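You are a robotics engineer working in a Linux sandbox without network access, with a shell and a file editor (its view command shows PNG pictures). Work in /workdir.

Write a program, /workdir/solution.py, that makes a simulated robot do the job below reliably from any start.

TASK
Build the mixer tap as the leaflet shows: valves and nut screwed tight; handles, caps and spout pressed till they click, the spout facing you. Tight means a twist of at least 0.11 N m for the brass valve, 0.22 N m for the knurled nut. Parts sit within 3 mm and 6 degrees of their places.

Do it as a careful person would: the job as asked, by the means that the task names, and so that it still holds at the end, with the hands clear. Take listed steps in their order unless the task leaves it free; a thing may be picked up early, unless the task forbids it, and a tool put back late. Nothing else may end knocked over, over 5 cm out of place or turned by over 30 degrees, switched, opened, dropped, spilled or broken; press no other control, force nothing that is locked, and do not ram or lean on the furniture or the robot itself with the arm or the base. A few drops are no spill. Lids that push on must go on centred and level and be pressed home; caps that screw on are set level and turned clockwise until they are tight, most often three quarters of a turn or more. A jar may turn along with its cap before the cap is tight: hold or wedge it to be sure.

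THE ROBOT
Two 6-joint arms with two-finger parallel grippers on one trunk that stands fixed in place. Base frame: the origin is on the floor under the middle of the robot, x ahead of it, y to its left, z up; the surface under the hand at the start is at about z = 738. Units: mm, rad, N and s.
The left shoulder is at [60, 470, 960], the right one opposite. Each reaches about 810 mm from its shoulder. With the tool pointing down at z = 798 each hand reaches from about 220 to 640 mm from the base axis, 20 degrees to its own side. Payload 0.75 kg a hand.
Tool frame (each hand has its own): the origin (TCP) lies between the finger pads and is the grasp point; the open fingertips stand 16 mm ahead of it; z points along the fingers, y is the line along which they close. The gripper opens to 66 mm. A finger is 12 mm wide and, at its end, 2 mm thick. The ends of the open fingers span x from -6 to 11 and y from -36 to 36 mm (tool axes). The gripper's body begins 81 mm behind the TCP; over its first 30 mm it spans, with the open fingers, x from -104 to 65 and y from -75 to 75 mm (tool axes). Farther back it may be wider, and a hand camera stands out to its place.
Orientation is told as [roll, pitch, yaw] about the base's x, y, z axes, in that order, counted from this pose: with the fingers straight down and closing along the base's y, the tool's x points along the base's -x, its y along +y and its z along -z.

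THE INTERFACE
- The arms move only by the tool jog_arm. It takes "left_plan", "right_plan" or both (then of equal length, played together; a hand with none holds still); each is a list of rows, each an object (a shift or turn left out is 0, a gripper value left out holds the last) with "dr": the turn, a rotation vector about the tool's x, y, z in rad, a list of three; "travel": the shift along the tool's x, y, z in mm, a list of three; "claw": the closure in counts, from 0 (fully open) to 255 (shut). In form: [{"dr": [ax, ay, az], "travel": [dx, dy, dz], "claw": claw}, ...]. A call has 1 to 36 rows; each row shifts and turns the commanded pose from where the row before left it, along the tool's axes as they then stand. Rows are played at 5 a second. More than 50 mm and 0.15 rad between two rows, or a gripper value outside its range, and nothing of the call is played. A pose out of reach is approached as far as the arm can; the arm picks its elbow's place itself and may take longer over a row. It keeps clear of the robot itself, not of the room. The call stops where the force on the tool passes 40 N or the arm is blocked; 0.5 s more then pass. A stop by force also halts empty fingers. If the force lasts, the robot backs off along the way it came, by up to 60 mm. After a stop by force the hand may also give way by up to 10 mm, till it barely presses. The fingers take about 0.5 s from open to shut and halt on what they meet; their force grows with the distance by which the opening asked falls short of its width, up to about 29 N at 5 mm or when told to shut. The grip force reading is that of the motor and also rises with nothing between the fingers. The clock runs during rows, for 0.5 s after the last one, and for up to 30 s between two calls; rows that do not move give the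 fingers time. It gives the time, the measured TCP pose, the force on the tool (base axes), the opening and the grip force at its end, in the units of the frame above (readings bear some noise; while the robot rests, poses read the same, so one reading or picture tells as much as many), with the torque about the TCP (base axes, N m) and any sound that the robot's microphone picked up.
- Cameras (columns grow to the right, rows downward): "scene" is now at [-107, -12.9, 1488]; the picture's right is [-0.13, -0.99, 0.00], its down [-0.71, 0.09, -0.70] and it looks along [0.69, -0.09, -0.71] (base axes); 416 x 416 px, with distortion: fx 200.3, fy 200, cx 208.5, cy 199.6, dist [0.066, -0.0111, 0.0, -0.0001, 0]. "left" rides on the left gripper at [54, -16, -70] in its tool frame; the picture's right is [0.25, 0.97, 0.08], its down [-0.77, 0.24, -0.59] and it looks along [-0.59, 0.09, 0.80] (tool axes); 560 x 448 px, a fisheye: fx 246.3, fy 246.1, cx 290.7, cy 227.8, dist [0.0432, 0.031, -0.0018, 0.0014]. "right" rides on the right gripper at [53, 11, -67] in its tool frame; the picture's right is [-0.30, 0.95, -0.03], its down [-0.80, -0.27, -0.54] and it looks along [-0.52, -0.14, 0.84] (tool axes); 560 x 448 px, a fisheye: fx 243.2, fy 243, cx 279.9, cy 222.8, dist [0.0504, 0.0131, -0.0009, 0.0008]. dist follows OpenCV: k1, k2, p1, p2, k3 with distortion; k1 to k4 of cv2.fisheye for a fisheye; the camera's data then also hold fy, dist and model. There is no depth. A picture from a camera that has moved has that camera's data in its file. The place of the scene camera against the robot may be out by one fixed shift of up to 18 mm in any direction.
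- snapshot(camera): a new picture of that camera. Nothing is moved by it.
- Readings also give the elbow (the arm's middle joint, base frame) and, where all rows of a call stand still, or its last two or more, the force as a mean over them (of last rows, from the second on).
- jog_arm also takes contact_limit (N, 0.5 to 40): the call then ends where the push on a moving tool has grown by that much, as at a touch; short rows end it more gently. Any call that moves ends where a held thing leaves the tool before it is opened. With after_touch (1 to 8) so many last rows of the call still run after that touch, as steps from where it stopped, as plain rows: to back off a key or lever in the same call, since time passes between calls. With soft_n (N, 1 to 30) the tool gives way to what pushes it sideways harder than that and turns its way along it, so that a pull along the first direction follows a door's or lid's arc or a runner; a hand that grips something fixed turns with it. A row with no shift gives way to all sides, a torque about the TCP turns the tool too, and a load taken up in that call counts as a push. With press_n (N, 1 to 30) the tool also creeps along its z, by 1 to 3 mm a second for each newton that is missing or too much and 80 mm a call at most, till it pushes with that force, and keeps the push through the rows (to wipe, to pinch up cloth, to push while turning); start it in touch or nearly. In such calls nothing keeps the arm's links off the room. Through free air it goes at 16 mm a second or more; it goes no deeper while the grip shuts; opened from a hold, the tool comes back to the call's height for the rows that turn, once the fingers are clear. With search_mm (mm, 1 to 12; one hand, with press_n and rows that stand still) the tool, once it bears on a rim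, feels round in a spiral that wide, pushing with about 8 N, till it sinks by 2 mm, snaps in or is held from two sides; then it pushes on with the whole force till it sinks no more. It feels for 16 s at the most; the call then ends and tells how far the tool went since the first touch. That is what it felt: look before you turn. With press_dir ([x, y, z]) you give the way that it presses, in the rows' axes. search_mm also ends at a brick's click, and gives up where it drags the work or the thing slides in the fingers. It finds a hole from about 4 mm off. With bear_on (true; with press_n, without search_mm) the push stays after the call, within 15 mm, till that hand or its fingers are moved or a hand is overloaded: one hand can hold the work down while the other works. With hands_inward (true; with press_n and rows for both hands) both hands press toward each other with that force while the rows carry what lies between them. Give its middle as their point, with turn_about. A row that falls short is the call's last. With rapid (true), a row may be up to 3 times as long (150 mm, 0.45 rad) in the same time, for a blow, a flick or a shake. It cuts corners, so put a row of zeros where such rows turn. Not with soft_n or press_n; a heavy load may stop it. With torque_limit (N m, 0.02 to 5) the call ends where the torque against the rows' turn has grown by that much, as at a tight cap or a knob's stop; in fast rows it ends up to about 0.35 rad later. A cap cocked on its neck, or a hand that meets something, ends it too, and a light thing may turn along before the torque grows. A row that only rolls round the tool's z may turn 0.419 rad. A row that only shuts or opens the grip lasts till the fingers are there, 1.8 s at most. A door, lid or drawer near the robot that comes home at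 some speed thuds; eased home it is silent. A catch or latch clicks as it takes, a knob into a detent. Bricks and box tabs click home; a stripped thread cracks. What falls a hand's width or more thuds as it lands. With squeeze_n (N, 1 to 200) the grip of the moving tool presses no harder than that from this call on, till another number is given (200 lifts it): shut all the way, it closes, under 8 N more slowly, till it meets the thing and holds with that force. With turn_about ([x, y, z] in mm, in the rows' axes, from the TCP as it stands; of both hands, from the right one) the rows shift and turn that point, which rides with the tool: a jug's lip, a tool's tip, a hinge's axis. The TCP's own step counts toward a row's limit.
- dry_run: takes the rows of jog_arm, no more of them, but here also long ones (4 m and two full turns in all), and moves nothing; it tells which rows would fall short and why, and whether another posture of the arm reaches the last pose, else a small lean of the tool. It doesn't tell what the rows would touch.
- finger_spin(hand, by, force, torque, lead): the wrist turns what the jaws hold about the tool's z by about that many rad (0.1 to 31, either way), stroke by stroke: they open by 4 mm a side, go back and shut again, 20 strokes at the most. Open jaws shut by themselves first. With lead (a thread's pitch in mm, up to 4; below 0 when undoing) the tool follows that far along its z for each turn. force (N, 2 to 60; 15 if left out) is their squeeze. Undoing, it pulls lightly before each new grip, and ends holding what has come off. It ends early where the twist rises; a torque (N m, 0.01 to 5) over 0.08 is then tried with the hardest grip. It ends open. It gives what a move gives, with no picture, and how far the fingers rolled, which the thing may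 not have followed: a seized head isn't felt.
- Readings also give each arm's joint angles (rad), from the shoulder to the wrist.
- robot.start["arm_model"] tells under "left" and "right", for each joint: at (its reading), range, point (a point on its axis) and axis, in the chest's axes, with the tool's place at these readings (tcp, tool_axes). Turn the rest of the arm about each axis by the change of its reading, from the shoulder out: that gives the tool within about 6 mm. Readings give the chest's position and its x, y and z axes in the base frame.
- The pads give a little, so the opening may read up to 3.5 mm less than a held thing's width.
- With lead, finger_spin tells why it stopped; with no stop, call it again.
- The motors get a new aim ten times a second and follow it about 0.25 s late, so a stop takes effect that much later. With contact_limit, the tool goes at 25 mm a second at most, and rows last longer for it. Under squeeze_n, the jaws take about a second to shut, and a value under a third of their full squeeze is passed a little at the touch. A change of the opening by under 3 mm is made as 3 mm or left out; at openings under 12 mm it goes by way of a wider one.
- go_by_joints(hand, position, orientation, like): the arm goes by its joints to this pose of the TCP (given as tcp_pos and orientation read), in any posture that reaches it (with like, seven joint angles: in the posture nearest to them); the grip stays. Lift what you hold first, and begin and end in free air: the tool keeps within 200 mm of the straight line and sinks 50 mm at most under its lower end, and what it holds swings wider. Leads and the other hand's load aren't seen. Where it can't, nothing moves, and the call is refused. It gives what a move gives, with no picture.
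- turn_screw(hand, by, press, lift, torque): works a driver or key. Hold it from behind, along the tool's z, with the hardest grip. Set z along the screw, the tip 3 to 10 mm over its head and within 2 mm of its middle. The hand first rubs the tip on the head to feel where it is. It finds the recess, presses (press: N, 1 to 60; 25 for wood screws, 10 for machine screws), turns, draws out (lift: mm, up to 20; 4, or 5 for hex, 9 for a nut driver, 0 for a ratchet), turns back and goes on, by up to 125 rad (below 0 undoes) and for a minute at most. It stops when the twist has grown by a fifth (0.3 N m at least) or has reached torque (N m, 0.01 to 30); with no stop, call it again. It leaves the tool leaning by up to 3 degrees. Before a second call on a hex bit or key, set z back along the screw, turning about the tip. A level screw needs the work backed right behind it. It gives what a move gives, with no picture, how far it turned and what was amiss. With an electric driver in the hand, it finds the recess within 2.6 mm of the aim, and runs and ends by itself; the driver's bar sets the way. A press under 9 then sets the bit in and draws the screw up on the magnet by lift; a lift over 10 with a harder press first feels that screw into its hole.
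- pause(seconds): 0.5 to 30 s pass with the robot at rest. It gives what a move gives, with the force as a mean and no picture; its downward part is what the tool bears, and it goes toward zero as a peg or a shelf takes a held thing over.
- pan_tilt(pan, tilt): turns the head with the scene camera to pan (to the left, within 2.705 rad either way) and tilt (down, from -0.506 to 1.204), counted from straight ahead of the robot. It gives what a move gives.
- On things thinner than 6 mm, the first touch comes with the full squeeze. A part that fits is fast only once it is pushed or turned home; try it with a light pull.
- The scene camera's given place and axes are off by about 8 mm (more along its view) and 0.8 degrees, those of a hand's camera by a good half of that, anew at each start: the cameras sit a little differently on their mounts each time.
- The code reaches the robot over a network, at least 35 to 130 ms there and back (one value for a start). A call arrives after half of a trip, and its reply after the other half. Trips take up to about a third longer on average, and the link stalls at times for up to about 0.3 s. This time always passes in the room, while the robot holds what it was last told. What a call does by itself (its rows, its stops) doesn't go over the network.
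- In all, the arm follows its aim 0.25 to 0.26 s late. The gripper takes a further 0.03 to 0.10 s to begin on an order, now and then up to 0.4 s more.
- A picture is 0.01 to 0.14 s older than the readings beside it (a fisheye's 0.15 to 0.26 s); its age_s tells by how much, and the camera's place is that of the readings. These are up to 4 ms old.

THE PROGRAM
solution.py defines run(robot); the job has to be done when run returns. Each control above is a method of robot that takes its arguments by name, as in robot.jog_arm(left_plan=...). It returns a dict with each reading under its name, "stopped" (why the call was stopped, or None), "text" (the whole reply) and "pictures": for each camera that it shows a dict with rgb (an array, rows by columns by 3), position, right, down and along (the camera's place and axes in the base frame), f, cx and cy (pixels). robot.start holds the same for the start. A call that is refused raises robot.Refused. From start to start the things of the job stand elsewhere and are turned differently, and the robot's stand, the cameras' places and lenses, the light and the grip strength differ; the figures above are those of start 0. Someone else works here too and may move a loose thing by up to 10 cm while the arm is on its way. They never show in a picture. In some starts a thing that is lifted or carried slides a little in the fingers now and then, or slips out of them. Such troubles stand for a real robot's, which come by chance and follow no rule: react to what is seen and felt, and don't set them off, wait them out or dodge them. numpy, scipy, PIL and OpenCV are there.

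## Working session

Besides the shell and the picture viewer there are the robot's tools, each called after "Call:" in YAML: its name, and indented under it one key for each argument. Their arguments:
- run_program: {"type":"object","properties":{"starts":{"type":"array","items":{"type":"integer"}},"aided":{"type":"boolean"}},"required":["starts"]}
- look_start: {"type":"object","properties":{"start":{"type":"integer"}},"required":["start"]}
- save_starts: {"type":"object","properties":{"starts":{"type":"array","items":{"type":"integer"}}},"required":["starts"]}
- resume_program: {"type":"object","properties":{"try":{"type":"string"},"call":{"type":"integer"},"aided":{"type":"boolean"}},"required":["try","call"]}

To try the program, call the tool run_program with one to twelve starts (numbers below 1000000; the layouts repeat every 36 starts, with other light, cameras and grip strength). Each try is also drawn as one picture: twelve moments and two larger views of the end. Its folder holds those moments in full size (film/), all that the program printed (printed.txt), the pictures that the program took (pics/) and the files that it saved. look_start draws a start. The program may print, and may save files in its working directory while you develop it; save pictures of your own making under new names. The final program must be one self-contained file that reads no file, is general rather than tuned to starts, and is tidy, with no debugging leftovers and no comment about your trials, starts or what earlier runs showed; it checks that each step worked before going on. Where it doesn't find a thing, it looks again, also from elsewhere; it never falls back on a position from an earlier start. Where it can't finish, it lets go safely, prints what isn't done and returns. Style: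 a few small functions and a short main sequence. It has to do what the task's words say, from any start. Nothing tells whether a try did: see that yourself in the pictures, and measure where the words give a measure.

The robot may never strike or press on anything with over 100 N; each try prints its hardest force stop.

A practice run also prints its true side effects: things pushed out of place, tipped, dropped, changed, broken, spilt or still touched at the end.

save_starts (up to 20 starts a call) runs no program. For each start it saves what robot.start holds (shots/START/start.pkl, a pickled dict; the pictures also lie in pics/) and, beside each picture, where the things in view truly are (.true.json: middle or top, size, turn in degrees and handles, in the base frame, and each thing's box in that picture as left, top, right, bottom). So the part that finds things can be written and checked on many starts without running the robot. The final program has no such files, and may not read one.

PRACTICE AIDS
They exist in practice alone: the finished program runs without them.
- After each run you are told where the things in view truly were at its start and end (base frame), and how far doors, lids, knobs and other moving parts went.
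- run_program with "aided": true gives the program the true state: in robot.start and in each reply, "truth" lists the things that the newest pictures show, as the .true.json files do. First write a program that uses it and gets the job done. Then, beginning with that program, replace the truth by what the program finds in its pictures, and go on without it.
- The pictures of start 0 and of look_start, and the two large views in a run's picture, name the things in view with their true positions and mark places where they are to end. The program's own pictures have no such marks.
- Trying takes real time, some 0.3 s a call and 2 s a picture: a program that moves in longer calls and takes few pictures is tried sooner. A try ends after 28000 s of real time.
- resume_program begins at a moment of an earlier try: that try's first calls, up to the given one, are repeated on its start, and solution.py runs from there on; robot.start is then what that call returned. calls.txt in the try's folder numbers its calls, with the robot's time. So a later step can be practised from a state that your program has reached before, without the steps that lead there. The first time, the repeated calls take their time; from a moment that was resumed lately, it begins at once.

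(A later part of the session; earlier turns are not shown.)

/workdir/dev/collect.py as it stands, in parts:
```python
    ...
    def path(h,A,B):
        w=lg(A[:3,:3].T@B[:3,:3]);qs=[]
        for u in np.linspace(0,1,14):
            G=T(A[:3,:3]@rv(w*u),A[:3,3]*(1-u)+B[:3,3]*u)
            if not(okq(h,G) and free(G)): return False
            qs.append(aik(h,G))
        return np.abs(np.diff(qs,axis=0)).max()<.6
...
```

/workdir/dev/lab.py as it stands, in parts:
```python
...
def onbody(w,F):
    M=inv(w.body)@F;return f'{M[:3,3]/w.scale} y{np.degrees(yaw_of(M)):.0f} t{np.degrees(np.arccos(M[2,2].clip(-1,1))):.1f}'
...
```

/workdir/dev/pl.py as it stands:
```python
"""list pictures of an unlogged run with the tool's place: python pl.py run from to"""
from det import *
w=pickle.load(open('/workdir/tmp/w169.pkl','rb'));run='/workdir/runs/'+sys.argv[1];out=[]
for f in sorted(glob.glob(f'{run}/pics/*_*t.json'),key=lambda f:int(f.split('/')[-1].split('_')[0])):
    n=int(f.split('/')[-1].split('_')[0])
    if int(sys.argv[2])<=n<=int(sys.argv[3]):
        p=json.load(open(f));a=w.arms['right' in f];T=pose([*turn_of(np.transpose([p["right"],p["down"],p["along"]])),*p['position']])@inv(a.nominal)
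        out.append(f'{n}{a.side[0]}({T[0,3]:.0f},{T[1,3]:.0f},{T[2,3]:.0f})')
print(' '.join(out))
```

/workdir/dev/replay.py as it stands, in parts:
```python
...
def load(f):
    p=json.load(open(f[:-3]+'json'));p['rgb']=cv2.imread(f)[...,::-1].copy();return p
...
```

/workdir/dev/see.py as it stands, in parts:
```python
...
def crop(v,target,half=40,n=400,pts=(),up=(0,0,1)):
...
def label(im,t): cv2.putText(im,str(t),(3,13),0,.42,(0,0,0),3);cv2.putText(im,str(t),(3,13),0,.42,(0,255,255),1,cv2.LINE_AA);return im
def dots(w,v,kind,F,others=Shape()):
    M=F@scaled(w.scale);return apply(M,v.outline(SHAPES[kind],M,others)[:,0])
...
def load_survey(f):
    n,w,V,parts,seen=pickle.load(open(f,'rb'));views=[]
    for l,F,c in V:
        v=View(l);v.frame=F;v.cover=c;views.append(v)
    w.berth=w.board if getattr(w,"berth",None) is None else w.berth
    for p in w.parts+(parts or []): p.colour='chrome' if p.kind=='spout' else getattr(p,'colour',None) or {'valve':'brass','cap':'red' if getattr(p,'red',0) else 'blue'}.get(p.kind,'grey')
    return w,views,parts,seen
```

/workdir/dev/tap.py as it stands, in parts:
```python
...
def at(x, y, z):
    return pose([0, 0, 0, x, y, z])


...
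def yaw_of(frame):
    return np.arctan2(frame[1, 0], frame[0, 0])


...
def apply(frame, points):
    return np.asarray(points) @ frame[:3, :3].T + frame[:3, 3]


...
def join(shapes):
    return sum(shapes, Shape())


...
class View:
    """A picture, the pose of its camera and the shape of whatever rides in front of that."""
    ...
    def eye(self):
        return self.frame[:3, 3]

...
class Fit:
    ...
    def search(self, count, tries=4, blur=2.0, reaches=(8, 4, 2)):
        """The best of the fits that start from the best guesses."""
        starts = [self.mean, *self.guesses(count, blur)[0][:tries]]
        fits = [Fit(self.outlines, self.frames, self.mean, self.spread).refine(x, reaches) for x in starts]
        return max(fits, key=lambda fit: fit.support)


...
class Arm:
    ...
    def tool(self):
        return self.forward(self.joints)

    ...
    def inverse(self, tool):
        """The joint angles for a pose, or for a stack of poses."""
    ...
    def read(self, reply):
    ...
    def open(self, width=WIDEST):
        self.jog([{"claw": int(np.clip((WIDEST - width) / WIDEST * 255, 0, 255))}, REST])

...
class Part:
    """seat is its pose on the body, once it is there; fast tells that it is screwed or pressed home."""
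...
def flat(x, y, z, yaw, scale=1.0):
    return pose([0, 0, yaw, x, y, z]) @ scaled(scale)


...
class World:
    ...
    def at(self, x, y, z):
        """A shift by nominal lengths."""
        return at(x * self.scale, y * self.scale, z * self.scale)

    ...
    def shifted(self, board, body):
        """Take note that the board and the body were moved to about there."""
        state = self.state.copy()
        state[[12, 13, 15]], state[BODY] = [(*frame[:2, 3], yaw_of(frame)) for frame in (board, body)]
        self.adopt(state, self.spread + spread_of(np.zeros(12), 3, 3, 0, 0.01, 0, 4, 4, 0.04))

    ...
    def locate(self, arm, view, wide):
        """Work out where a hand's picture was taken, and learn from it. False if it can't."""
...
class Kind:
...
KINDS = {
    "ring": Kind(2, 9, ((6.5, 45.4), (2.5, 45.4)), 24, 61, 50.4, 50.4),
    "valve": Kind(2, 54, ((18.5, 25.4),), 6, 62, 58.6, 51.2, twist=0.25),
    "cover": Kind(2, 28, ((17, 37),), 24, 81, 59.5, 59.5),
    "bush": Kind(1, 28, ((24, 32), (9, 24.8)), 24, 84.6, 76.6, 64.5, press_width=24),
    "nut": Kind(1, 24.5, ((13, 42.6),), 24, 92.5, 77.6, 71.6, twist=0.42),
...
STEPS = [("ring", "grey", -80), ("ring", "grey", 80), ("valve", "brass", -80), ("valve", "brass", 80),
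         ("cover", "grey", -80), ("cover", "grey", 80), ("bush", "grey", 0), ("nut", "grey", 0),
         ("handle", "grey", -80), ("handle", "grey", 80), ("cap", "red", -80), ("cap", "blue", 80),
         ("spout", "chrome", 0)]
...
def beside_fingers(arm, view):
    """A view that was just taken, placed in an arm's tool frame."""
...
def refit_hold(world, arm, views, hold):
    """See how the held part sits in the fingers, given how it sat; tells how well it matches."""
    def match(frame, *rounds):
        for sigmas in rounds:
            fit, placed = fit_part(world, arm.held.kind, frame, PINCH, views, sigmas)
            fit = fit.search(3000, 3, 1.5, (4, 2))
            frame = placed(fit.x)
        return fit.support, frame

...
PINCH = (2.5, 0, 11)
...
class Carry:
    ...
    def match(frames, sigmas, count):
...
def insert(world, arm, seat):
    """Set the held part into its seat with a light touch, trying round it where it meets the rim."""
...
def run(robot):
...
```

```bash
cd /workdir/dev; python pl.py 048_start195 740 1100; echo; python pl.py 048_start205 740 900; echo;  python pl.py 048_start213 940 1250
```

```text
749l(425,106,906) 751l(424,106,880) 758l(426,103,906) 760l(424,108,881) 769l(428,105,907) 771l(422,106,881) 779l(425,103,907) 781l(425,105,882) 799l(418,116,909) 802l(428,101,920) 831l(457,265,929) 833l(288,259,895) 835l(302,421,896) 837l(320,591,897) 839l(405,580,898) 841l(539,525,895) 844l(588,491,892) 846l(568,272,893) 848l(388,202,895) 850l(398,324,895) 852l(413,443,896) 854l(425,563,895) 856l(435,681,895) 859r(427,6,893) 861r(273,42,891) 863r(267,-100,893) 865r(254,-253,895) 867r(292,-282,886) 869r(461,-235,923) 871r(532,-216,892) 873r(507,-39,881) 875r(356,69,880) 877r(377,8,890) 879r(374,-109,949) 881r(327,-252,889) 883r(340,-349,893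) 888l(427,113,928) 890l(425,107,895) 896l(425,107,907) 898l(425,106,879) 906l(426,106,901) 908l(426,105,879) 931l(435,96,930) 934l(425,103,926) 957l(425,214,890) 959l(254,206,893) 961l(271,365,894) 963l(287,537,893) 965l(355,521,893) 967l(489,468,893) 969l(560,437,894) 971l(538,218,892) 973l(354,134,895) 975l(367,253,896) 977l(381,374,897) 979l(393,493,897) 981l(404,613,894) 984r(382,42,871) 986r(246,100,884) 988r(238,-30,892) 990r(224,-196,893) 993r(255,-215,882) 995r(422,-157,997) 997r(505,-152,922) 999r(482,15,869) 1001r(348,132,877) 1003r(348,43,889) 1005r(351,-45,890) 1007r(292,-215,879) 1009r(331,-281,893) 1013l(428,114,922) 1015l(426,107,894) 1022l(425,106,909) 1024l(425,105,881) 1041l(360,422,839) 1046r(415,-38,837) 1062l(340,225,839) 1063r(393,-233,836) 1067r(357,-371,943) 1069r(377,-366,888) 1077l(285,159,1057) 1078r(417,-5,993) 1080l(285,159,1057) 1081r(415,-6,965) 1089l(285,158,1057) 1090r(414,-7,981) 1092l(285,158,1057) 1093r(414,-6,964)

750l(338,272,819) 752l(339,275,789) 758l(376,96,906) 760l(374,96,879) 779r(295,-272,821) 781r(296,-276,793) 791r(393,-58,918) 793r(394,-62,885) 805r(490,-208,799) 816l(446,113,886) 818l(276,102,884) 820l(284,260,883) 822l(296,429,890) 824l(357,420,885) 826l(493,369,886) 828l(572,346,888) 830l(530,148,885) 832l(381,26,888) 834l(389,146,882) 836l(394,262,886) 838l(403,387,886) 840l(410,508,887) 844r(440,-114,893) 846r(271,-81,891) 848r(259,-240,927) 850r(251,-410,895) 852r(323,-425,923) 854r(474,-382,925) 856r(531,-357,895) 858r(550,-143,893) 860r(361,-45,892) 862r(356,-159,893) 864r(355,-274,921) 866r(304,-403,915) 868r(338,-514,893) 872r(492,-205,817) 874r(491,-208,787) 882r(389,-56,914) 884r(389,-57,880) 900l(340,273,828)

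940r(457,-434,891) 956l(421,25,911) 958l(252,-13,882) 960l(239,148,884) 962l(226,320,885) 964l(301,321,883) 966l(444,292,883) 968l(511,274,882) 970l(503,76,883) 972l(345,-27,882) 974l(355,64,880) 976l(346,184,883) 978l(338,304,885) 980l(327,427,885) 984r(432,-198,915) 986r(265,-194,892) 988r(244,-368,888) 990r(287,-519,890) 992r(374,-505,919) 994r(511,-448,917) 996r(560,-426,886) 998r(542,-207,887) 1000r(369,-142,891) 1002r(379,-260,891) 1004r(388,-376,920) 1006r(395,-499,992) 1008r(404,-616,890) 1012r(439,-431,954) 1014r(452,-427,895) 1024l(292,94,1047) 1025r(418,-93,997) 1027l(292,94,1047) 1028r(420,-95,967) 1040l(292,94,1047) 1041r(419,-94,935) 1048l(292,94,1047) 1049r(416,-95,927) 1053r(407,-95,1007) 1057r(426,-96,1044) 1059r(402,-77,1048) 1062r(447,-132,906) 1091l(352,15,868) 1093l(213,-43,878) 1095l(208,85,881) 1097l(197,257,884) 1099l(264,248,883) 1101l(409,220,883) 1103l(482,211,884) 1105l(476,15,882) 1108l(293,-39,929) 1110l(317,27,882) 1112l(323,113,882) 1114l(314,235,884) 1116l(305,357,884) 1119r(345,-182,873) 1121r(214,-163,885) 1123r(244,-292,891) 1126r(254,-459,891) 1128r(328,-448,888) 1130r(464,-397,886) 1132r(527,-366,889) 1134r(511,-150,888) 1137r(273,-148,925) 1139r(319,-212,884) 1141r(351,-309,890) 1143r(359,-428,892) 1145r(367,-546,891) 1148r(402,-91,1014) 1150r(414,-100,960) 1159l(292,92,1045) 1160r(415,-98,997) 1162l(292,92,1045) 1163r(418,-98,970) 1174l(292,92,1045) 1175r(418,-99,937) 1189l(388,98,824) 1194r(328,-357,836) 1210l(452,293,827) 1211r(396,-163,832)
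```

```bash
cd /workdir && cat > dev/mont2.py <<'E'
"""python mont2.py out run:n ... ; centre crops"""
import sys,cv2,numpy as np,glob
ims=[]
for a in sys.argv[2:]:
    if ':' in a: run,a=a.split(':')
    f=glob.glob(f'/workdir/runs/{run}/pics/{int(a):03d}_*.png')[0];im=cv2.resize(cv2.imread(f)[60:300,160:400],(400,400),interpolation=cv2.INTER_CUBIC)
    im=(255*(im/255.)**0.7).astype('u1');cv2.putText(im,run[-3:]+' '+f.split('/')[-1][:-4],(5,20),0,0.6,(0,255,255),2);ims.append(im)
c=4
while len(ims)%c: ims.append(0*ims[0])
cv2.imwrite(sys.argv[1],np.vstack([np.hstack(ims[i:i+c]) for i in range(0,len(ims),c)]))
E
python dev/mont2.py tmp/m1.png 048_start195:751 781 799 931 048_start205:793 805 048_start213:1040 1062; awk '$1>=690 && $1<=770' runs/048_start195/calls.txt | awk '{printf "%s%.1f ", substr($4,1,1), $2-p; p=$2} END{print ""}'
```

```text
j1417.8 s0.0 j3.3 s0.1 j3.0 j3.0 j1.4 j1.4 j2.0 j1.9 s0.1 j3.2 s0.1 j3.0 j2.8 j2.8 j3.0 j1.4 j1.3 j2.0 j1.6 s0.0 j3.3 s0.0 j3.0 j2.8 j3.2 j1.4 j1.3 j2.0 j1.8 s0.0 j3.2 s0.1 j3.1 j2.7 j3.2 j1.4 j1.4 j1.1 j1.2 j1.2 j1.1 j1.2 j1.2 j1.2 j0.9 j0.8 j1.2 j1.9 s0.1 j1.4 j2.2 s0.1 j3.1 j2.8 j2.8 j2.8 j3.2 j1.2 j1.1 j1.2 j1.2 j1.2 j1.1 j1.2 j1.2 j1.1 j1.0 j2.0 g0.7 j1.4 j0.9 j0.9 j2.2 g0.8 j0.8 g0.8 j1.1 j3.7 j0.9 
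```

View /workdir/tmp/m1.png

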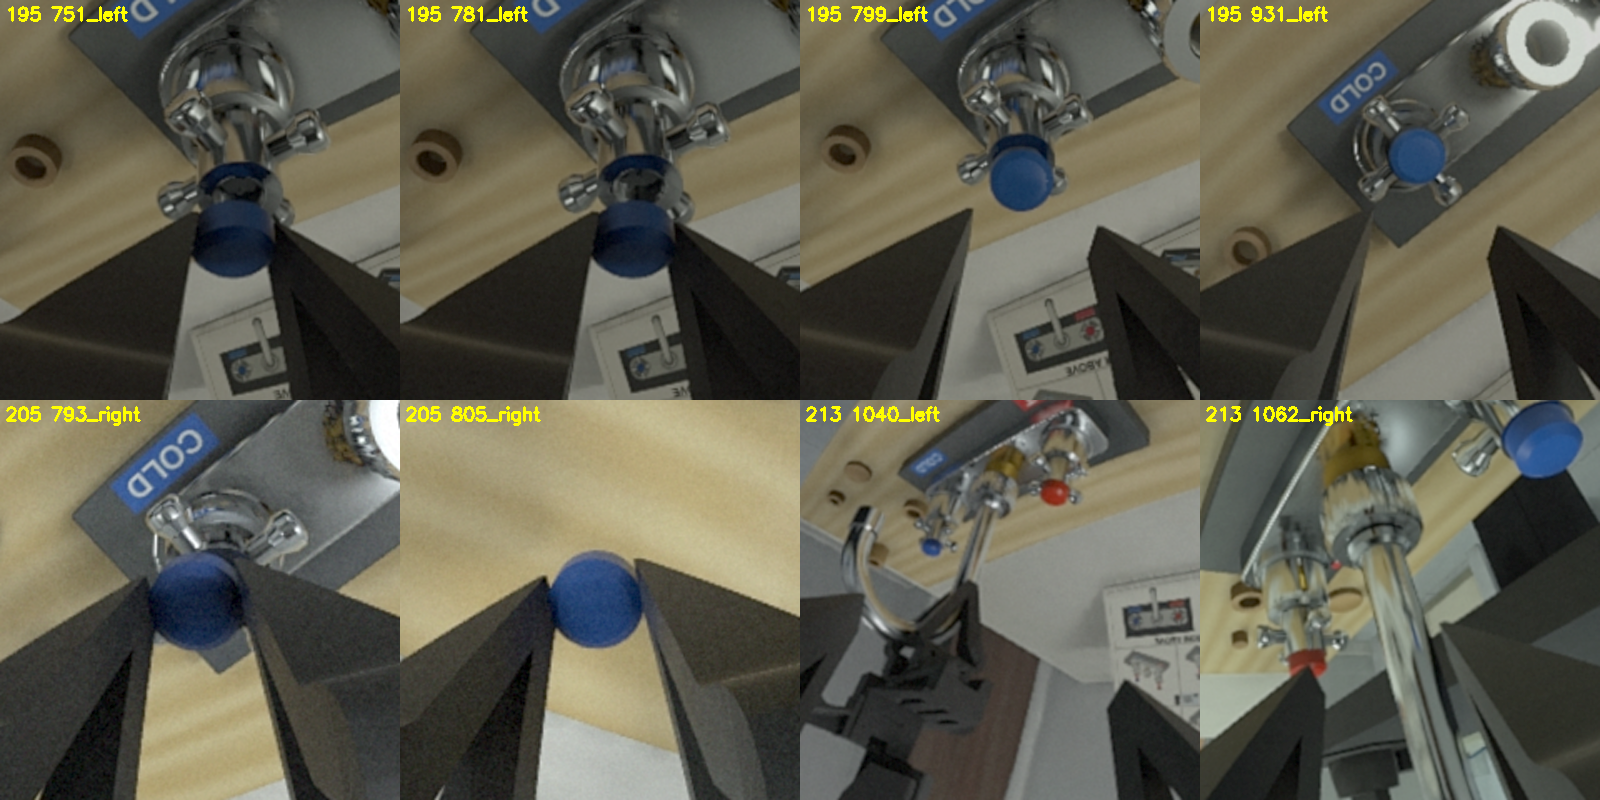

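```bash
cd /workdir && cat > tmp/push.py <<'E'
import re,glob
for run in sorted(glob.glob('runs/04[1-5]*')):
    try: L=open(run+'/out.txt').read().split('\n')
    except: continue
    out=[];last=0
    for l in L:
        m=re.match(r'\[(\d+)\] +(\S+) (.*)',l)
        if not m: continue
        n=int(m[1])
        if m[2]=='push':
            q=re.match(r'(\w+) \[(.*?)\] ?(\w*)',m[3]);T=re.search(r'T\[(.*)\] y(-?\d+) t(\d+)',l)
            s=f'{(q[3] or "PRESS")[:2]}{n-last}:{float(q[2].split()[2]):.0f}'
            if q[1]=='False': s+='!'+(' '.join(T[0].split()) if T else '')
            elif q[3]=='handle' and T: s+=f'y{(int(T[2])+45)%90-45}'
            if not (s.startswith('PR') and cur=='bush'): out.append(s)
        if m[2]=='==': cur=m[3].split()[0]
        if m[2]!='>>': last=n
    if out: print(run[5:],*out)
E
python tmp/push.py
```

```text
041_start116 sp5:16!T[ 5. -47.3 68.6] y7 t1 sp7:26
042_start116 sp6:20
043_start104 ha3:14y-1 ha5:26y-1 ca4:20 ca5:22 sp3:18
043_start117 ha4:21y-1 ha0:14y-1 ca4:26 ca0:12 sp6:22!T[ 0.6 -47.5 69. ] y1 t0 sp6:22
043_start122 ha3:14y2 ha2:12y1 ca1:14 ca1:11 sp3:14
043_start129 ha4:25y1 ha4:13y-2 ca0:13 ca2:12 sp4:19
043_start131 ha0:13y1 ha3:19y1 ca5:20 ca2:18 sp3:21
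043_start138 ha4:19y3 ha2:19y0 ca4:22 ca4:18 sp4:19
044_start147 ha2:15y0 ha4:22y-2 ca2:20 ca0:12 sp5:22
044_start148 ha3:15y0 ha2:7!T[79.8 -0.3 89.1] y91 t0 PR11:21 ca5:25 ca2:18 sp4:19
044_start154 ha2:13y2 ha2:12y-1 ca6:37 ca4:20 sp5:20!T[ 3.5 -47. 68.5] y4 t0 sp5:23
044_start163 ha4:26y-1 ha3:14y0 ca2:12 ca2:19 sp3:16
045_start145 ha3:16!T[-80.8 0.2 88.7] y182 t0 PR15:28 ha2:14y1 ca4:20 ca4:22 sp6:20!T[ -0.1 -46.6 69.1] y-1 t0 sp5:20
045_start149 ha5:21y2 ha3:16y0 ca0:16 ca7:27 sp5:20
045_start151 ha6:18y0 ha2:16y-1 ca0:6 ca2:16 sp4:19
045_start155 ha1:9y1 ha4:23y-1 ca0:17 ca0:14 sp3:16
045_start156 ha4:18y-1 ha4:19y1 ca7:37!T[-80.2 -1.1 110.5] y26 t1 PR11:20 ca0:19 sp4:20
045_start157 ha2:13y2 ha2:14y2 ca4:20 ca3:18 sp7:26
045_start159 ha3:18y1 ha4:24y1 ca2:17 ca3:13 sp4:17
045_start162 ha4:15y1 ha1:16y2 ca4:24 ca4:21 sp4:17
```

Call:
run_program:
  starts: [216,217,218,219,221,223,224,225]

```text
start 216: the program ran to its end; ended at 1703 s after 795 calls; force stops 1, the hardest at 41 N; side effects: none; picture: runs/049_start216/film.png
truly, at the start (base frame, mm): tap body middle [472.0, -117.0, 791.0], turned -107.0 degrees; trim ring middle [416.0, 85.0, 762.0], turned -97.0 degrees; valve cover middle [610.0, -61.0, 763.0], turned 89.0 degrees; trim ring middle [374.0, -277.0, 762.0], turned -97.0 degrees; valve cover middle [523.0, -339.0, 763.0], turned -20.0 degrees; nylon bush middle [483.0, 225.0, 763.0], turned -135.0 degrees; brass valve middle [381.0, -39.0, 761.0], turned -107.0 degrees; cross handle middle [555.0, 133.0, 762.0], turned -59.0 degrees; red cap middle [425.0, 161.0, 764.0], turned -97.0 degrees; brass valve middle [606.0, 28.0, 761.0], turned 46.0 degrees; cross handle middle [572.0, -233.0, 762.0], turned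 132.0 degrees; blue cap middle [365.0, -353.0, 764.0], turned -97.0 degrees; knurled nut middle [507.0, 257.0, 762.0], turned 158.0 degrees; curved spout middle [418.0, -431.0, 840.0], turned -97.0 degrees; tap parts board middle [485.0, -106.0, 759.0], turned -97.0 degrees
truly, at the end (base frame, mm): tap body middle [470.0, -112.0, 791.0], turned -90.0 degrees; trim ring middle [471.0, -35.0, 803.0], turned -82.0 degrees; valve cover middle [471.0, -36.0, 821.0], turned 63.0 degrees; trim ring middle [470.0, -188.0, 803.0], turned -106.0 degrees; valve cover middle [471.0, -188.0, 821.0], turned -3.0 degrees; cross handle middle [471.0, -35.0, 847.0], turned -92.0 degrees; red cap middle [471.0, -35.0, 862.0], turned -153.0 degrees; cross handle middle [470.0, -188.0, 847.0], turned 179.0 degrees; blue cap middle [470.0, -188.0, 862.0], turned 160.0 degrees; knurled nut middle [470.0, -112.0, 831.0], turned 17.0 degrees; curved spout middle [425.0, -113.0, 906.0], turned -89.0 degrees

start 217: the program ran to its end; ended at 1578 s after 762 calls; force stops 0; side effects: none; picture: runs/049_start217/film.png
truly, at the start (base frame, mm): tap body middle [393.0, -131.0, 785.0], turned 128.0 degrees; trim ring middle [380.0, 58.0, 756.0], turned -89.0 degrees; valve cover middle [540.0, 59.0, 757.0], turned 153.0 degrees; trim ring middle [389.0, -311.0, 756.0], turned -89.0 degrees; valve cover middle [352.0, -363.0, 757.0], turned -96.0 degrees; nylon bush middle [537.0, 216.0, 757.0], turned 2.0 degrees; brass valve middle [540.0, -10.0, 754.0], turned -154.0 degrees; cross handle middle [547.0, 131.0, 756.0], turned 63.0 degrees; red cap middle [378.0, 135.0, 758.0], turned -89.0 degrees; brass valve middle [453.0, -374.0, 754.0], turned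 83.0 degrees; cross handle middle [589.0, -94.0, 756.0], turned 22.0 degrees; blue cap middle [391.0, -388.0, 758.0], turned -89.0 degrees; knurled nut middle [413.0, 223.0, 756.0], turned -148.0 degrees; curved spout middle [455.0, -459.0, 835.0], turned -88.0 degrees; tap parts board middle [477.0, -124.0, 752.0], turned -89.0 degrees
truly, at the end (base frame, mm): tap body middle [399.0, -129.0, 785.0], turned -96.0 degrees; trim ring middle [408.0, -52.0, 797.0], turned -102.0 degrees; valve cover middle [407.0, -53.0, 815.0], turned 129.0 degrees; trim ring middle [392.0, -206.0, 797.0], turned -68.0 degrees; valve cover middle [392.0, -206.0, 815.0], turned -79.0 degrees; cross handle middle [407.0, -52.0, 842.0], turned 81.0 degrees; red cap middle [407.0, -52.0, 857.0], turned -54.0 degrees; cross handle middle [391.0, -206.0, 842.0], turned -5.0 degrees; blue cap middle [391.0, -206.0, 857.0], turned -89.0 degrees; knurled nut middle [399.0, -129.0, 825.0], turned -169.0 degrees; curved spout middle [354.0, -124.0, 901.0], turned -96.0 degrees; blue tray middle [556.0, 650.0, 751.0], turned -87.0 degrees

start 218: the program ran to its end; ended at 1704 s after 845 calls; force stops 1, the hardest at 44 N; side effects: none; picture: runs/049_start218/film.png
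truly, at the start (base frame, mm): tap body middle [493.0, -51.0, 783.0], turned -140.0 degrees; trim ring middle [384.0, 101.0, 755.0], turned -85.0 degrees; valve cover middle [382.0, 239.0, 757.0], turned 40.0 degrees; trim ring middle [415.0, -251.0, 755.0], turned -85.0 degrees; valve cover middle [365.0, -398.0, 752.0], turned -120.0 degrees; nylon bush middle [464.0, 241.0, 757.0], turned 159.0 degrees; brass valve middle [504.0, 79.0, 754.0], turned -126.0 degrees; cross handle middle [424.0, 329.0, 744.0], turned 13.0 degrees; red cap middle [377.0, 175.0, 758.0], turned -85.0 degrees; brass valve middle [449.0, -214.0, 754.0], turned -157.0 degrees; cross handle middle [579.0, -301.0, 755.0], turned 101.0 degrees; blue cap middle [422.0, -325.0, 758.0], turned 6.0 degrees; knurled nut middle [544.0, 154.0, 755.0], turned -61.0 degrees; curved spout middle [487.0, -389.0, 831.0], turned -85.0 degrees; tap parts board middle [488.0, -67.0, 752.0], turned -85.0 degrees
truly, at the end (base frame, mm): tap body middle [504.0, -62.0, 783.0], turned -90.0 degrees; trim ring middle [504.0, 12.0, 795.0], turned -96.0 degrees; valve cover middle [505.0, -136.0, 812.0], turned 2.0 degrees; trim ring middle [505.0, -136.0, 795.0], turned -61.0 degrees; valve cover middle [504.0, 12.0, 812.0], turned -44.0 degrees; cross handle middle [504.0, 12.0, 838.0], turned -2.0 degrees; red cap middle [504.0, 12.0, 852.0], turned -100.0 degrees; cross handle middle [504.0, -136.0, 838.0], turned 88.0 degrees; blue cap middle [504.0, -136.0, 852.0], turned -40.0 degrees; knurled nut middle [504.0, -62.0, 822.0], turned 94.0 degrees; curved spout middle [461.0, -63.0, 894.0], turned -89.0 degrees
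Trouble: the cover is not where it was.

start 219: the program ran to its end; ended at 1830 s after 845 calls; force stops 1, the hardest at 41 N; side effects: none; picture: runs/049_start219/film.png
truly, at the start (base frame, mm): tap body middle [445.0, -196.0, 798.0], turned 170.0 degrees; trim ring middle [335.0, 106.0, 770.0], turned -97.0 degrees; valve cover middle [512.0, 20.0, 772.0], turned 34.0 degrees; trim ring middle [288.0, -256.0, 770.0], turned -97.0 degrees; valve cover middle [428.0, 7.0, 772.0], turned 64.0 degrees; nylon bush middle [359.0, 279.0, 772.0], turned 72.0 degrees; brass valve middle [292.0, 19.0, 769.0], turned 84.0 degrees; cross handle middle [497.0, 218.0, 770.0], turned -51.0 degrees; red cap middle [345.0, 182.0, 773.0], turned -97.0 degrees; brass valve middle [503.0, -66.0, 769.0], turned 16.0 degrees; cross handle middle [447.0, -436.0, 770.0], turned -139.0 degrees; blue cap middle [278.0, -333.0, 773.0], turned -97.0 degrees; knurled nut middle [413.0, 205.0, 770.0], turned 108.0 degrees; curved spout middle [329.0, -412.0, 849.0], turned -97.0 degrees; tap parts board middle [402.0, -87.0, 767.0], turned -97.0 degrees; tap leaflet middle [754.0, -126.0, 879.0], turned -101.0 degrees
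truly, at the end (base frame, mm): tap body middle [392.0, -102.0, 799.0], turned -91.0 degrees; trim ring middle [393.0, -25.0, 812.0], turned -92.0 degrees; valve cover middle [393.0, -25.0, 829.0], turned 26.0 degrees; trim ring middle [391.0, -178.0, 812.0], turned -102.0 degrees; valve cover middle [391.0, -178.0, 829.0], turned 41.0 degrees; cross handle middle [393.0, -25.0, 855.0], turned -86.0 degrees; red cap middle [393.0, -25.0, 870.0], turned -69.0 degrees; cross handle middle [391.0, -179.0, 855.0], turned 88.0 degrees; blue cap middle [391.0, -179.0, 870.0], turned 157.0 degrees; knurled nut middle [392.0, -102.0, 839.0], turned -17.0 degrees; curved spout middle [347.0, -102.0, 914.0], turned -90.0 degrees; blue tray middle [523.0, 603.0, 765.0], turned -96.0 degrees

start 221: the program ran to its end; ended at 1648 s after 776 calls; force stops 1, the hardest at 42 N; side effects: none; picture: runs/049_start221/film.png
truly, at the start (base frame, mm): tap body middle [479.0, -28.0, 785.0], turned -84.0 degrees; trim ring middle [375.0, 159.0, 755.0], turned -90.0 degrees; valve cover middle [558.0, 83.0, 756.0], turned 56.0 degrees; trim ring middle [378.0, -218.0, 755.0], turned -90.0 degrees; valve cover middle [329.0, -326.0, 756.0], turned -97.0 degrees; nylon bush middle [461.0, 402.0, 745.0], turned -164.0 degrees; brass valve middle [381.0, 45.0, 753.0], turned -72.0 degrees; cross handle middle [494.0, 215.0, 755.0], turned 139.0 degrees; red cap middle [375.0, 238.0, 757.0], turned -90.0 degrees; brass valve middle [438.0, -233.0, 753.0], turned -179.0 degrees; cross handle middle [610.0, -13.0, 755.0], turned 130.0 degrees; blue cap middle [378.0, -297.0, 757.0], turned -90.0 degrees; knurled nut middle [436.0, 271.0, 755.0], turned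 153.0 degrees; curved spout middle [442.0, -371.0, 836.0], turned -90.0 degrees; tap parts board middle [471.0, -29.0, 752.0], turned -90.0 degrees
truly, at the end (base frame, mm): tap body middle [475.0, -32.0, 785.0], turned -84.0 degrees; trim ring middle [467.0, 47.0, 798.0], turned -97.0 degrees; valve cover middle [468.0, 46.0, 816.0], turned 53.0 degrees; trim ring middle [484.0, -110.0, 798.0], turned -84.0 degrees; valve cover middle [484.0, -110.0, 816.0], turned -44.0 degrees; cross handle middle [467.0, 47.0, 843.0], turned 96.0 degrees; red cap middle [467.0, 47.0, 858.0], turned -91.0 degrees; cross handle middle [483.0, -111.0, 843.0], turned 96.0 degrees; knurled nut middle [475.0, -32.0, 826.0], turned 173.0 degrees; curved spout middle [429.0, -36.0, 903.0], turned -84.0 degrees

start 223: the program ran to its end; ended at 1959 s after 922 calls; force stops 1, the hardest at 43 N; side effects: none; picture: runs/049_start223/film.png
truly, at the start (base frame, mm): tap body middle [463.0, -40.0, 792.0], turned -92.0 degrees; trim ring middle [372.0, 146.0, 763.0], turned -92.0 degrees; valve cover middle [562.0, 56.0, 765.0], turned 143.0 degrees; trim ring middle [357.0, -211.0, 763.0], turned -92.0 degrees; valve cover middle [346.0, -27.0, 765.0], turned 174.0 degrees; nylon bush middle [382.0, 268.0, 765.0], turned 124.0 degrees; brass valve middle [575.0, 111.0, 762.0], turned 102.0 degrees; cross handle middle [546.0, 289.0, 763.0], turned -100.0 degrees; red cap middle [375.0, 221.0, 766.0], turned -92.0 degrees; brass valve middle [538.0, -374.0, 762.0], turned -92.0 degrees; cross handle middle [348.0, -147.0, 763.0], turned 57.0 degrees; blue cap middle [354.0, -286.0, 766.0], turned -92.0 degrees; knurled nut middle [419.0, 375.0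, 752.0], turned -107.0 degrees; curved spout middle [411.0, -359.0, 840.0], turned -92.0 degrees; tap parts board middle [454.0, -36.0, 760.0], turned -92.0 degrees
truly, at the end (base frame, mm): tap body middle [460.0, -44.0, 792.0], turned -92.0 degrees; trim ring middle [463.0, 31.0, 804.0], turned -61.0 degrees; valve cover middle [459.0, -120.0, 821.0], turned 163.0 degrees; trim ring middle [459.0, -119.0, 804.0], turned -94.0 degrees; valve cover middle [463.0, 31.0, 821.0], turned -167.0 degrees; cross handle middle [462.0, 31.0, 847.0], turned -92.0 degrees; red cap middle [462.0, 31.0, 861.0], turned -38.0 degrees; cross handle middle [458.0, -119.0, 847.0], turned 88.0 degrees; knurled nut middle [460.0, -44.0, 831.0], turned -72.0 degrees; curved spout middle [416.0, -42.0, 904.0], turned -92.0 degrees
Trouble: the arm was stopped (stopped in row 9 (left hand): the held thing left the tool; the commanded pose is now the measured one).

start 224: the program ran to its end; ended at 1879 s after 871 calls; force stops 0; side effects: none; picture: runs/049_start224/film.png
truly, at the start (base frame, mm): tap body middle [463.0, -92.0, 785.0], turned -87.0 degrees; trim ring middle [373.0, 75.0, 756.0], turned -91.0 degrees; valve cover middle [567.0, -94.0, 758.0], turned -30.0 degrees; trim ring middle [369.0, -290.0, 756.0], turned -91.0 degrees; valve cover middle [410.0, 234.0, 758.0], turned 41.0 degrees; nylon bush middle [354.0, 229.0, 758.0], turned 106.0 degrees; brass valve middle [584.0, -172.0, 755.0], turned -2.0 degrees; cross handle middle [426.0, -336.0, 756.0], turned 64.0 degrees; red cap middle [374.0, 152.0, 759.0], turned -91.0 degrees; brass valve middle [307.0, -445.0, 746.0], turned 76.0 degrees; cross handle middle [521.0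, -331.0, 756.0], turned -126.0 degrees; blue cap middle [368.0, -367.0, 759.0], turned -91.0 degrees; knurled nut middle [490.0, 127.0, 756.0], turned -111.0 degrees; curved spout middle [429.0, -440.0, 834.0], turned -91.0 degrees; tap parts board middle [462.0, -109.0, 753.0], turned -91.0 degrees
truly, at the end (base frame, mm): tap body middle [459.0, -88.0, 785.0], turned -86.0 degrees; trim ring middle [454.0, -11.0, 797.0], turned -100.0 degrees; valve cover middle [455.0, -10.0, 815.0], turned -13.0 degrees; trim ring middle [465.0, -164.0, 797.0], turned -81.0 degrees; valve cover middle [465.0, -165.0, 815.0], turned 108.0 degrees; cross handle middle [464.0, -164.0, 841.0], turned 91.0 degrees; red cap middle [454.0, -11.0, 856.0], turned -46.0 degrees; cross handle middle [454.0, -11.0, 841.0], turned -176.0 degrees; blue cap middle [464.0, -164.0, 856.0], turned -72.0 degrees; knurled nut middle [459.0, -88.0, 825.0], turned -61.0 degrees; curved spout middle [414.0, -91.0, 900.0], turned -86.0 degrees; blue tray middle [527.0, 670.0, 752.0], turned -95.0 degrees
Trouble: the arm was stopped (stopped in row 9 (right hand): the held thing left the tool; the commanded pose is now the measured one).

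start 225: the program ran to its end; ended at 1942 s after 943 calls; force stops 1, the hardest at 46 N; side effects: none; picture: runs/049_start225/film.png
truly, at the start (base frame, mm): tap body middle [499.0, -28.0, 792.0], turned 110.0 degrees; trim ring middle [371.0, 137.0, 764.0], turned -86.0 degrees; valve cover middle [521.0, 149.0, 765.0], turned -11.0 degrees; trim ring middle [393.0, -215.0, 764.0], turned -86.0 degrees; valve cover middle [314.0, -59.0, 759.0], turned -148.0 degrees; nylon bush middle [453.0, 354.0, 754.0], turned 122.0 degrees; brass valve middle [326.0, -104.0, 753.0], turned 139.0 degrees; cross handle middle [478.0, 227.0, 764.0], turned -154.0 degrees; red cap middle [366.0, 211.0, 766.0], turned -173.0 degrees; brass valve middle [350.0, -269.0, 762.0], turned -121.0 degrees; cross handle middle [587.0, -340.0, 764.0], turned 10.0 degrees; blue cap middle [398.0, -289.0, 766.0], turned -86.0 degrees; knurled nut middle [533.0, 352.0, 758.0], turned -147.0 degrees; curved spout middle [462.0, -355.0, 839.0], turned -86.0 degrees; tap parts board middle [470.0, -33.0, 760.0], turned -86.0 degrees
truly, at the end (base frame, mm): tap body middle [538.0, -45.0, 792.0], turned -90.0 degrees; trim ring middle [538.0, 29.0, 804.0], turned -117.0 degrees; valve cover middle [538.0, 29.0, 821.0], turned -23.0 degrees; trim ring middle [539.0, -120.0, 804.0], turned -77.0 degrees; valve cover middle [539.0, -120.0, 821.0], turned -80.0 degrees; cross handle middle [537.0, 29.0, 846.0], turned 179.0 degrees; red cap middle [537.0, 29.0, 860.0], turned 147.0 degrees; cross handle middle [538.0, -120.0, 846.0], turned 0.0 degrees; blue cap middle [538.0, -120.0, 860.0], turned -151.0 degrees; knurled nut middle [538.0, -45.0, 830.0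], turned 158.0 degrees; curved spout middle [494.0, -45.0, 903.0], turned -90.0 degrees; blue tray middle [514.0, 717.0, 760.0], turned -74.0 degrees
```

Call:
save_starts:
  starts: [219,201,179]

```text
shots/219: start.pkl, pics/000_scene.true.json, pics/000_right.true.json, pics/000_left.true.json
shots/201: start.pkl, pics/000_scene.true.json, pics/000_right.true.json, pics/000_left.true.json
shots/179: start.pkl, pics/000_scene.true.json, pics/000_right.true.json, pics/000_left.true.json
```

```bash
cd /workdir/dev && export OMP_NUM_THREADS=1 OPENBLAS_NUM_THREADS=1; sed -i 's/fp(w,V);M={};print.*$/__import__("os")._exit(0)/; s#pickle.dump((0,w,\(.*\)),open(./workdir/tmp/replay.pkl.,.wb.))#f=open(f"/workdir/tmp/replay{k}.pkl","wb");pickle.dump((0,w,\1),f);f.close()#' replay.py; for r in 049_start219 048_start201 048_start179; do python replay.py /workdir/runs/$r; python pl.py $r 600 790; echo; done; ls ../tmp/replay*
```

```text
607r(397,-40,907) 611l(431,283,825) 613l(433,277,796) 622l(406,-45,905) 624l(408,-39,879) 639l(397,-25,893) 643r(410,-50,903) 645r(409,-49,872) 708r(399,-56,901) 712l(500,289,839) 716l(505,289,808) 724l(408,33,926) 726l(408,36,905) 736l(405,36,879) 748r(466,-400,831) 750r(466,-383,806) 757r(394,-130,917) 759r(393,-134,890) 767r(394,-132,870) 781l(359,257,834) 783l(364,250,807) 789l(402,33,920)

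605r(544,-110,830) 607r(544,-106,799) 616r(505,-40,810) 628l(504,-17,813) 630l(516,-28,790) 636l(435,113,921) 638l(435,109,893) 646l(434,108,915) 648l(435,110,895) 657l(435,110,915) 659l(436,109,894) 666l(435,109,917) 668l(436,111,895) 675l(437,111,873) 689l(343,453,827) 691l(343,453,798) 698l(427,272,914) 700l(425,277,887) 713l(343,-62,824) 715l(345,-72,797) 723l(425,124,916) 725l(426,120,888) 732l(424,120,907) 734l(425,120,887) 749l(444,371,838) 755r(420,-7,842) 772l(444,70,840) 773r(406,-314,836) 777r(419,-473,956) 779r(433,-476,898) 789l(319,77,1055) 790r(416,-119,1010)

632r(330,-139,901) 635r(440,-268,838) 637r(439,-270,808) 643r(331,-62,924) 645r(334,-61,898) 653r(334,-60,874) 665r(495,36,833) 667r(492,52,806) 673r(333,-206,919) 675r(335,-209,891) 685r(335,-209,870) 700l(330,158,825) 702l(338,158,801) 710l(348,-46,920) 712l(346,-44,891) 722l(344,-41,907) 724l(345,-44,886) 742r(305,-361,832) 744r(299,-370,807) 750r(335,-208,923) 752r(334,-212,894) 766r(370,-450,961) 768r(383,-455,904) 776l(254,69,1049) 777r(326,-135,1007) 779l(254,69,1049) 780r(326,-134,981) 790l(254,69,1050)

../tmp/replay.pkl
../tmp/replay169.pkl
../tmp/replay179.pkl
../tmp/replay201.pkl
../tmp/replay219.pkl
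```

View /workdir/runs/049_start219/film.png

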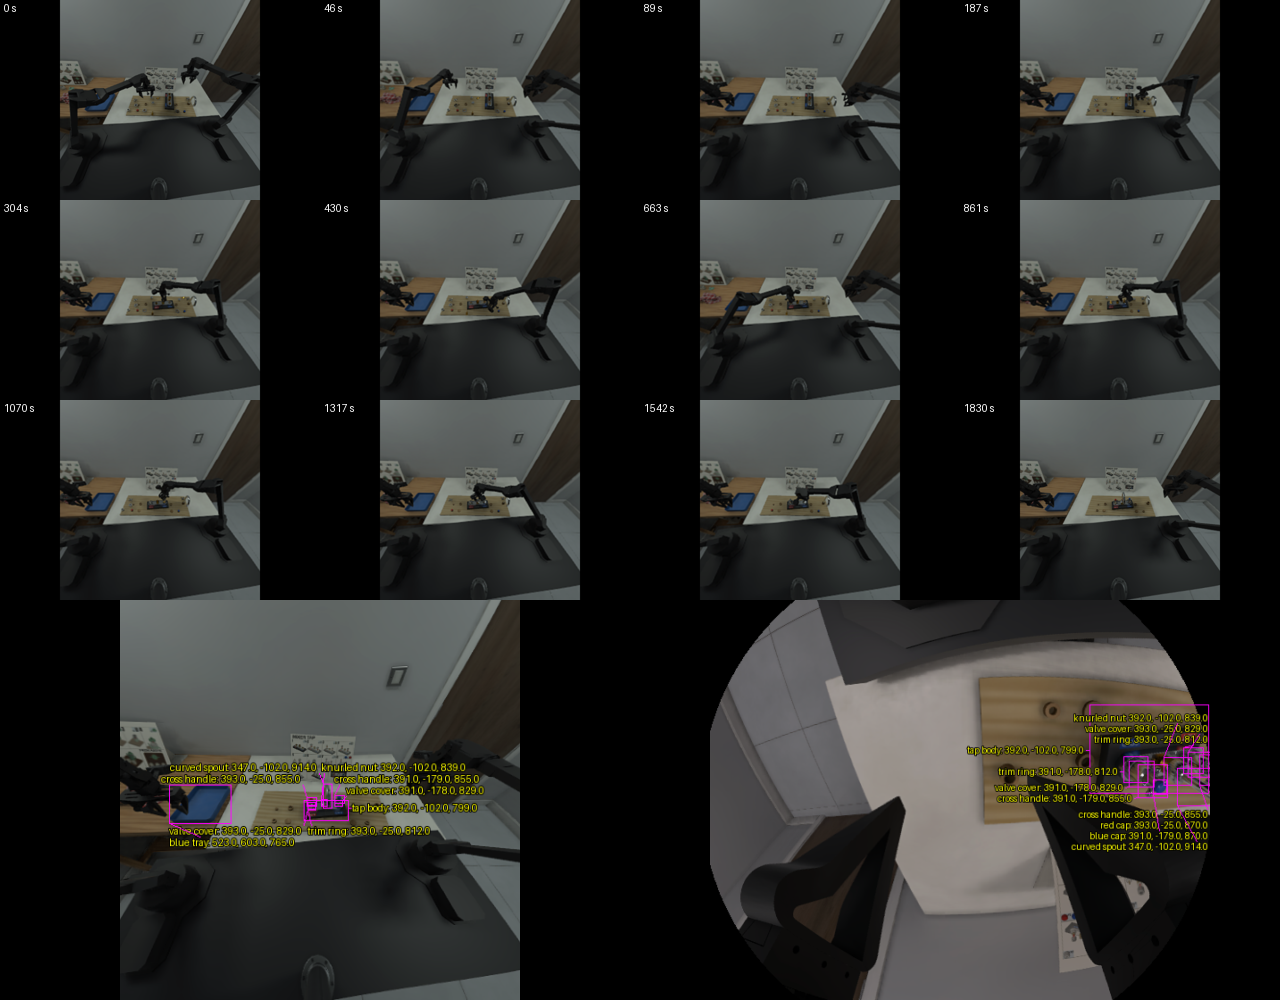

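```bash
cd /workdir && cat > tmp/hy.py <<'E'
import sys;sys.path.insert(0,'/workdir/dev')
from det import *
import lab,os
C={219:('049',(392,-102,-91),(402,-87,-97),-80,(622,624,639,643,645,708),(712,716),[(724,726),(736,)]),
   201:('048',(515,31,-90),(532,28,-91),80,(723,725,732),(628,630),[(636,638),(646,648),(657,659),(666,668),(675,)]),
   179:('048',(346,-43,-89),(421,-24,-95),80,(632,643,645,710,712),(665,667),[(673,675),(685,)])}
ims=[]
for k,(r,body,board,x,warm,pick,groups) in C.items():
    run=f'/workdir/runs/{r}_start{k}';w,V,_,_=load_survey(f'/workdir/tmp/replay{k}.pkl');w.parts=[]
    def get(n):
        f=glob.glob(f'{run}/pics/{n}_*.png')[0];p=json.load(open(f[:-3]+'json'));p['rgb']=cv2.imread(f)[...,::-1].copy()
        a=w.arms['right' in f];a.angles=a.inverse(View(p).frame@inv(a.nominal));return a,View(p)
    def look(n,width,wide=False):
        a,v=get(n);a.width=width;v.located=w.locate(a,v,wide) or w.locate(a,v,True);v.located or print('unlocated',n);return v
    a,_=get(groups[-1][-1]);F=lambda b:flat(b[0],b[1],w.board[2,3],np.radians(b[2]));rel=inv(F(board))@F(body)
    p=apply(a.tool,PINCH);B=flat(p[0],p[1],w.board[2,3],yaw_of(w.board@rel))@w.at(-x,0,0)
    for _ in range(4): w.shifted(B@inv(rel),B)
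    for kk,c,xx in STEPS[:8+(x>0)]:
        s=w.at(xx,0,KINDS[kk].level);w.parts.append(Part(kk,c,w.body@s,s,True))
    for n in warm*2: look(n,30,True)
    look(groups[0][-1],23)
    h=Part('handle','grey',np.eye(4));w.parts.append(h);a.held=h
    seat=w.body@w.at(x,0,112);a.hold=inv(a.tool)@seat;d=apply(inv(a.hold),PINCH);a.hold=a.hold@at(d[0],d[1],0);print(k,'pinch',d,'yaw of tool',np.degrees(yaw_of(inv(seat)@a.tool)))
    for g in groups:
        hold,views=a.hold,[]
        for n in g:
            v=look(n,23);views.append(beside_fingers(a,v));s=refit_hold(w,a,views,hold);M=inv(w.body)@a.tool@a.hold
            print(n,round(s,2),lab.onbody(w,a.tool@a.hold),'yaw %.1f'%np.degrees(yaw_of(M)),'tool yaw %.1f'%np.degrees(yaw_of(inv(w.body)@a.tool)))
            if n in (groups[0][-1],groups[-1][-1]): ims.append(label(crop(v,apply(a.tool@a.hold,(0,0,12)),38,400,[dots(w,v,'handle',a.tool@a.hold)],up=a.tool[:3,0]),f'{k} {n}'))
cv2.imwrite('/workdir/tmp/a.png',np.vstack([np.hstack(ims[::2]),np.hstack(ims[1::2])]))
E
export OMP_NUM_THREADS=1 OPENBLAS_NUM_THREADS=1; python tmp/hy.py
```

```text
219 pinch [ 0.5  2.9 28.7] yaw of tool -139.38142976252513
724 0.57 [-76.2   3.5 137.3] y4 t0.6 yaw 3.7 tool yaw -135.2
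726 0.57 [-79.1   3.7 114.6] y-0 t1.0 yaw -0.4 tool yaw -139.4
736 0.53 [-79.5   0.1  88.4] y3 t0.8 yaw 3.1 tool yaw -136.9
201 pinch [ 2.2 -1.1 19.8] yaw of tool 135.5607127666839
636 0.5 [ 77.1   1.2 139.9] y-1 t0.4 yaw -0.8 tool yaw 134.5
638 0.52 [ 80.4   0.8 111. ] y-1 t0.3 yaw -1.1 tool yaw 135.0
646 0.45 [ 81.3  -0.5 133.5] y0 t0.3 yaw 0.2 tool yaw 136.9
648 0.47 [ 78.7  -0.2 113.4] y0 t2.2 yaw 0.3 tool yaw 137.0
657 0.48 [ 79.4  -0.2 133.1] y1 t1.4 yaw 0.6 tool yaw 136.1
659 0.5 [ 80.7   0.2 112.3] y-0 t0.4 yaw -0.0 tool yaw 135.5
666 0.43 [ 81.5   0.2 134.9] y1 t0.2 yaw 1.3 tool yaw 136.9
668 0.47 [ 78.3   2.4 112.7] y1 t0.4 yaw 0.6 tool yaw 135.9
675 0.5 [77.3  0.6 90.4] y0 t1.2 yaw 0.4 tool yaw 135.6
179 pinch [-0.8 -1.6 17.4] yaw of tool -44.065424678119534
673 0.54 [ 75.3  -4.2 140. ] y-0 t1.5 yaw -0.3 tool yaw -44.0
675 0.56 [ 78.2  -1.3 111.7] y0 t1.1 yaw 0.4 tool yaw -44.0
685 0.53 [79.  -0.2 89.9] y-0 t0.2 yaw -0.3 tool yaw -44.9
```

View /workdir/tmp/a.png

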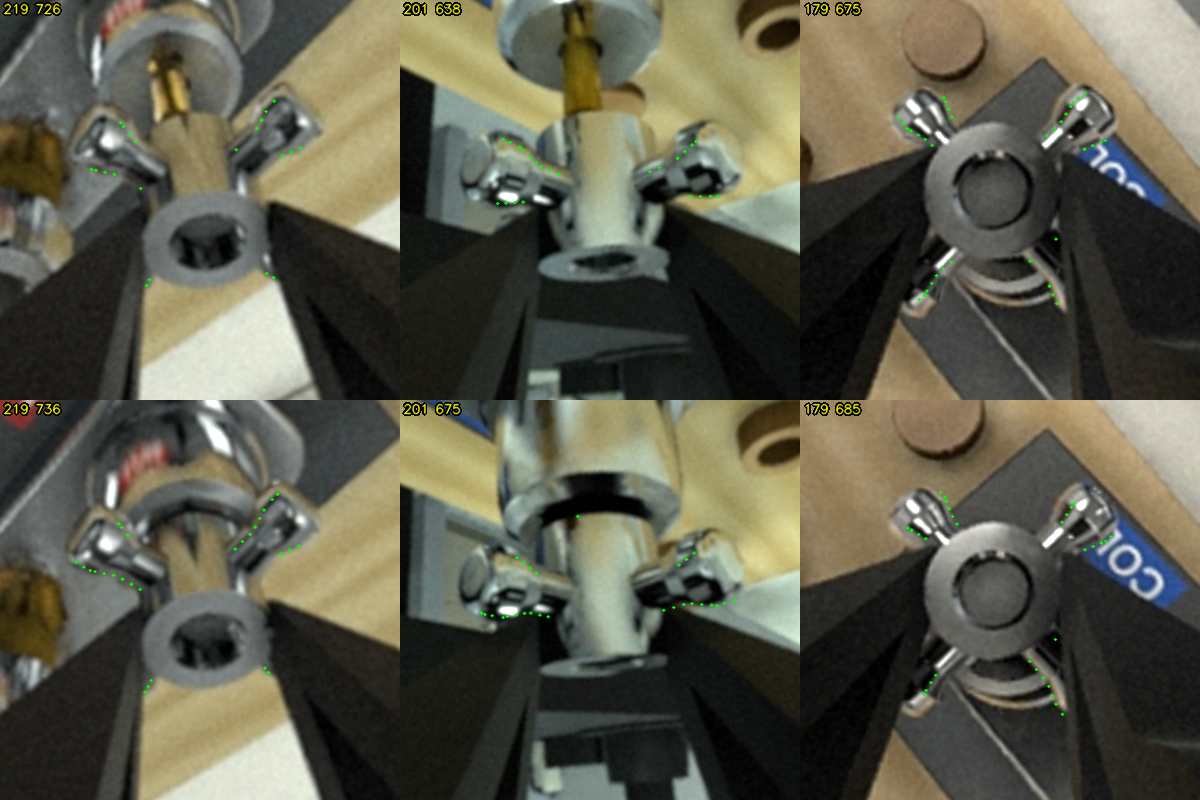

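```bash
cd /workdir && python - <<'E'
import glob
for r,n in (('049_start219',736),('048_start201',675),('048_start179',685)):
    N=sorted(int(f.split('/')[-1].split('_')[0]) for f in glob.glob(f'runs/{r}/pics/*.png'));later=sum(m>n for m in N)
    C=[l.split() for l in open(f'runs/{r}/calls.txt') if l[0].isdigit()];S=[i for i,c in enumerate(C) if c[-1]=='snapshot'];i=S[-1-later]
    print(r,C[i][0],[f'{c[-1][0]}{float(c[1])-float(p[1]):.1f}' for p,c in zip(C[i-1:i+12],C[i:i+13])])
E
```

```text
049_start219 678 ['s0.1', 'j1.4', 'j1.3', 'j1.2', 'j1.2', 'j0.8', 'j0.8', 'j1.2', 'j2.2', 'j1.8', 'j4.1', 'j6.4', 's0.1']
048_start201 622 ['s0.0', 'j1.5', 'j1.2', 'j1.3', 'j1.2', 'j1.1', 'j1.2', 'j0.8', 'j0.8', 'j1.2', 'j2.0', 'j3.0', 'j6.0']
048_start179 629 ['s0.1', 'j1.4', 'j1.2', 'j1.2', 'j1.2', 'j1.2', 'j1.2', 'j0.8', 'j0.8', 'j1.2', 'j2.0', 'j3.4', 'j3.4']
```

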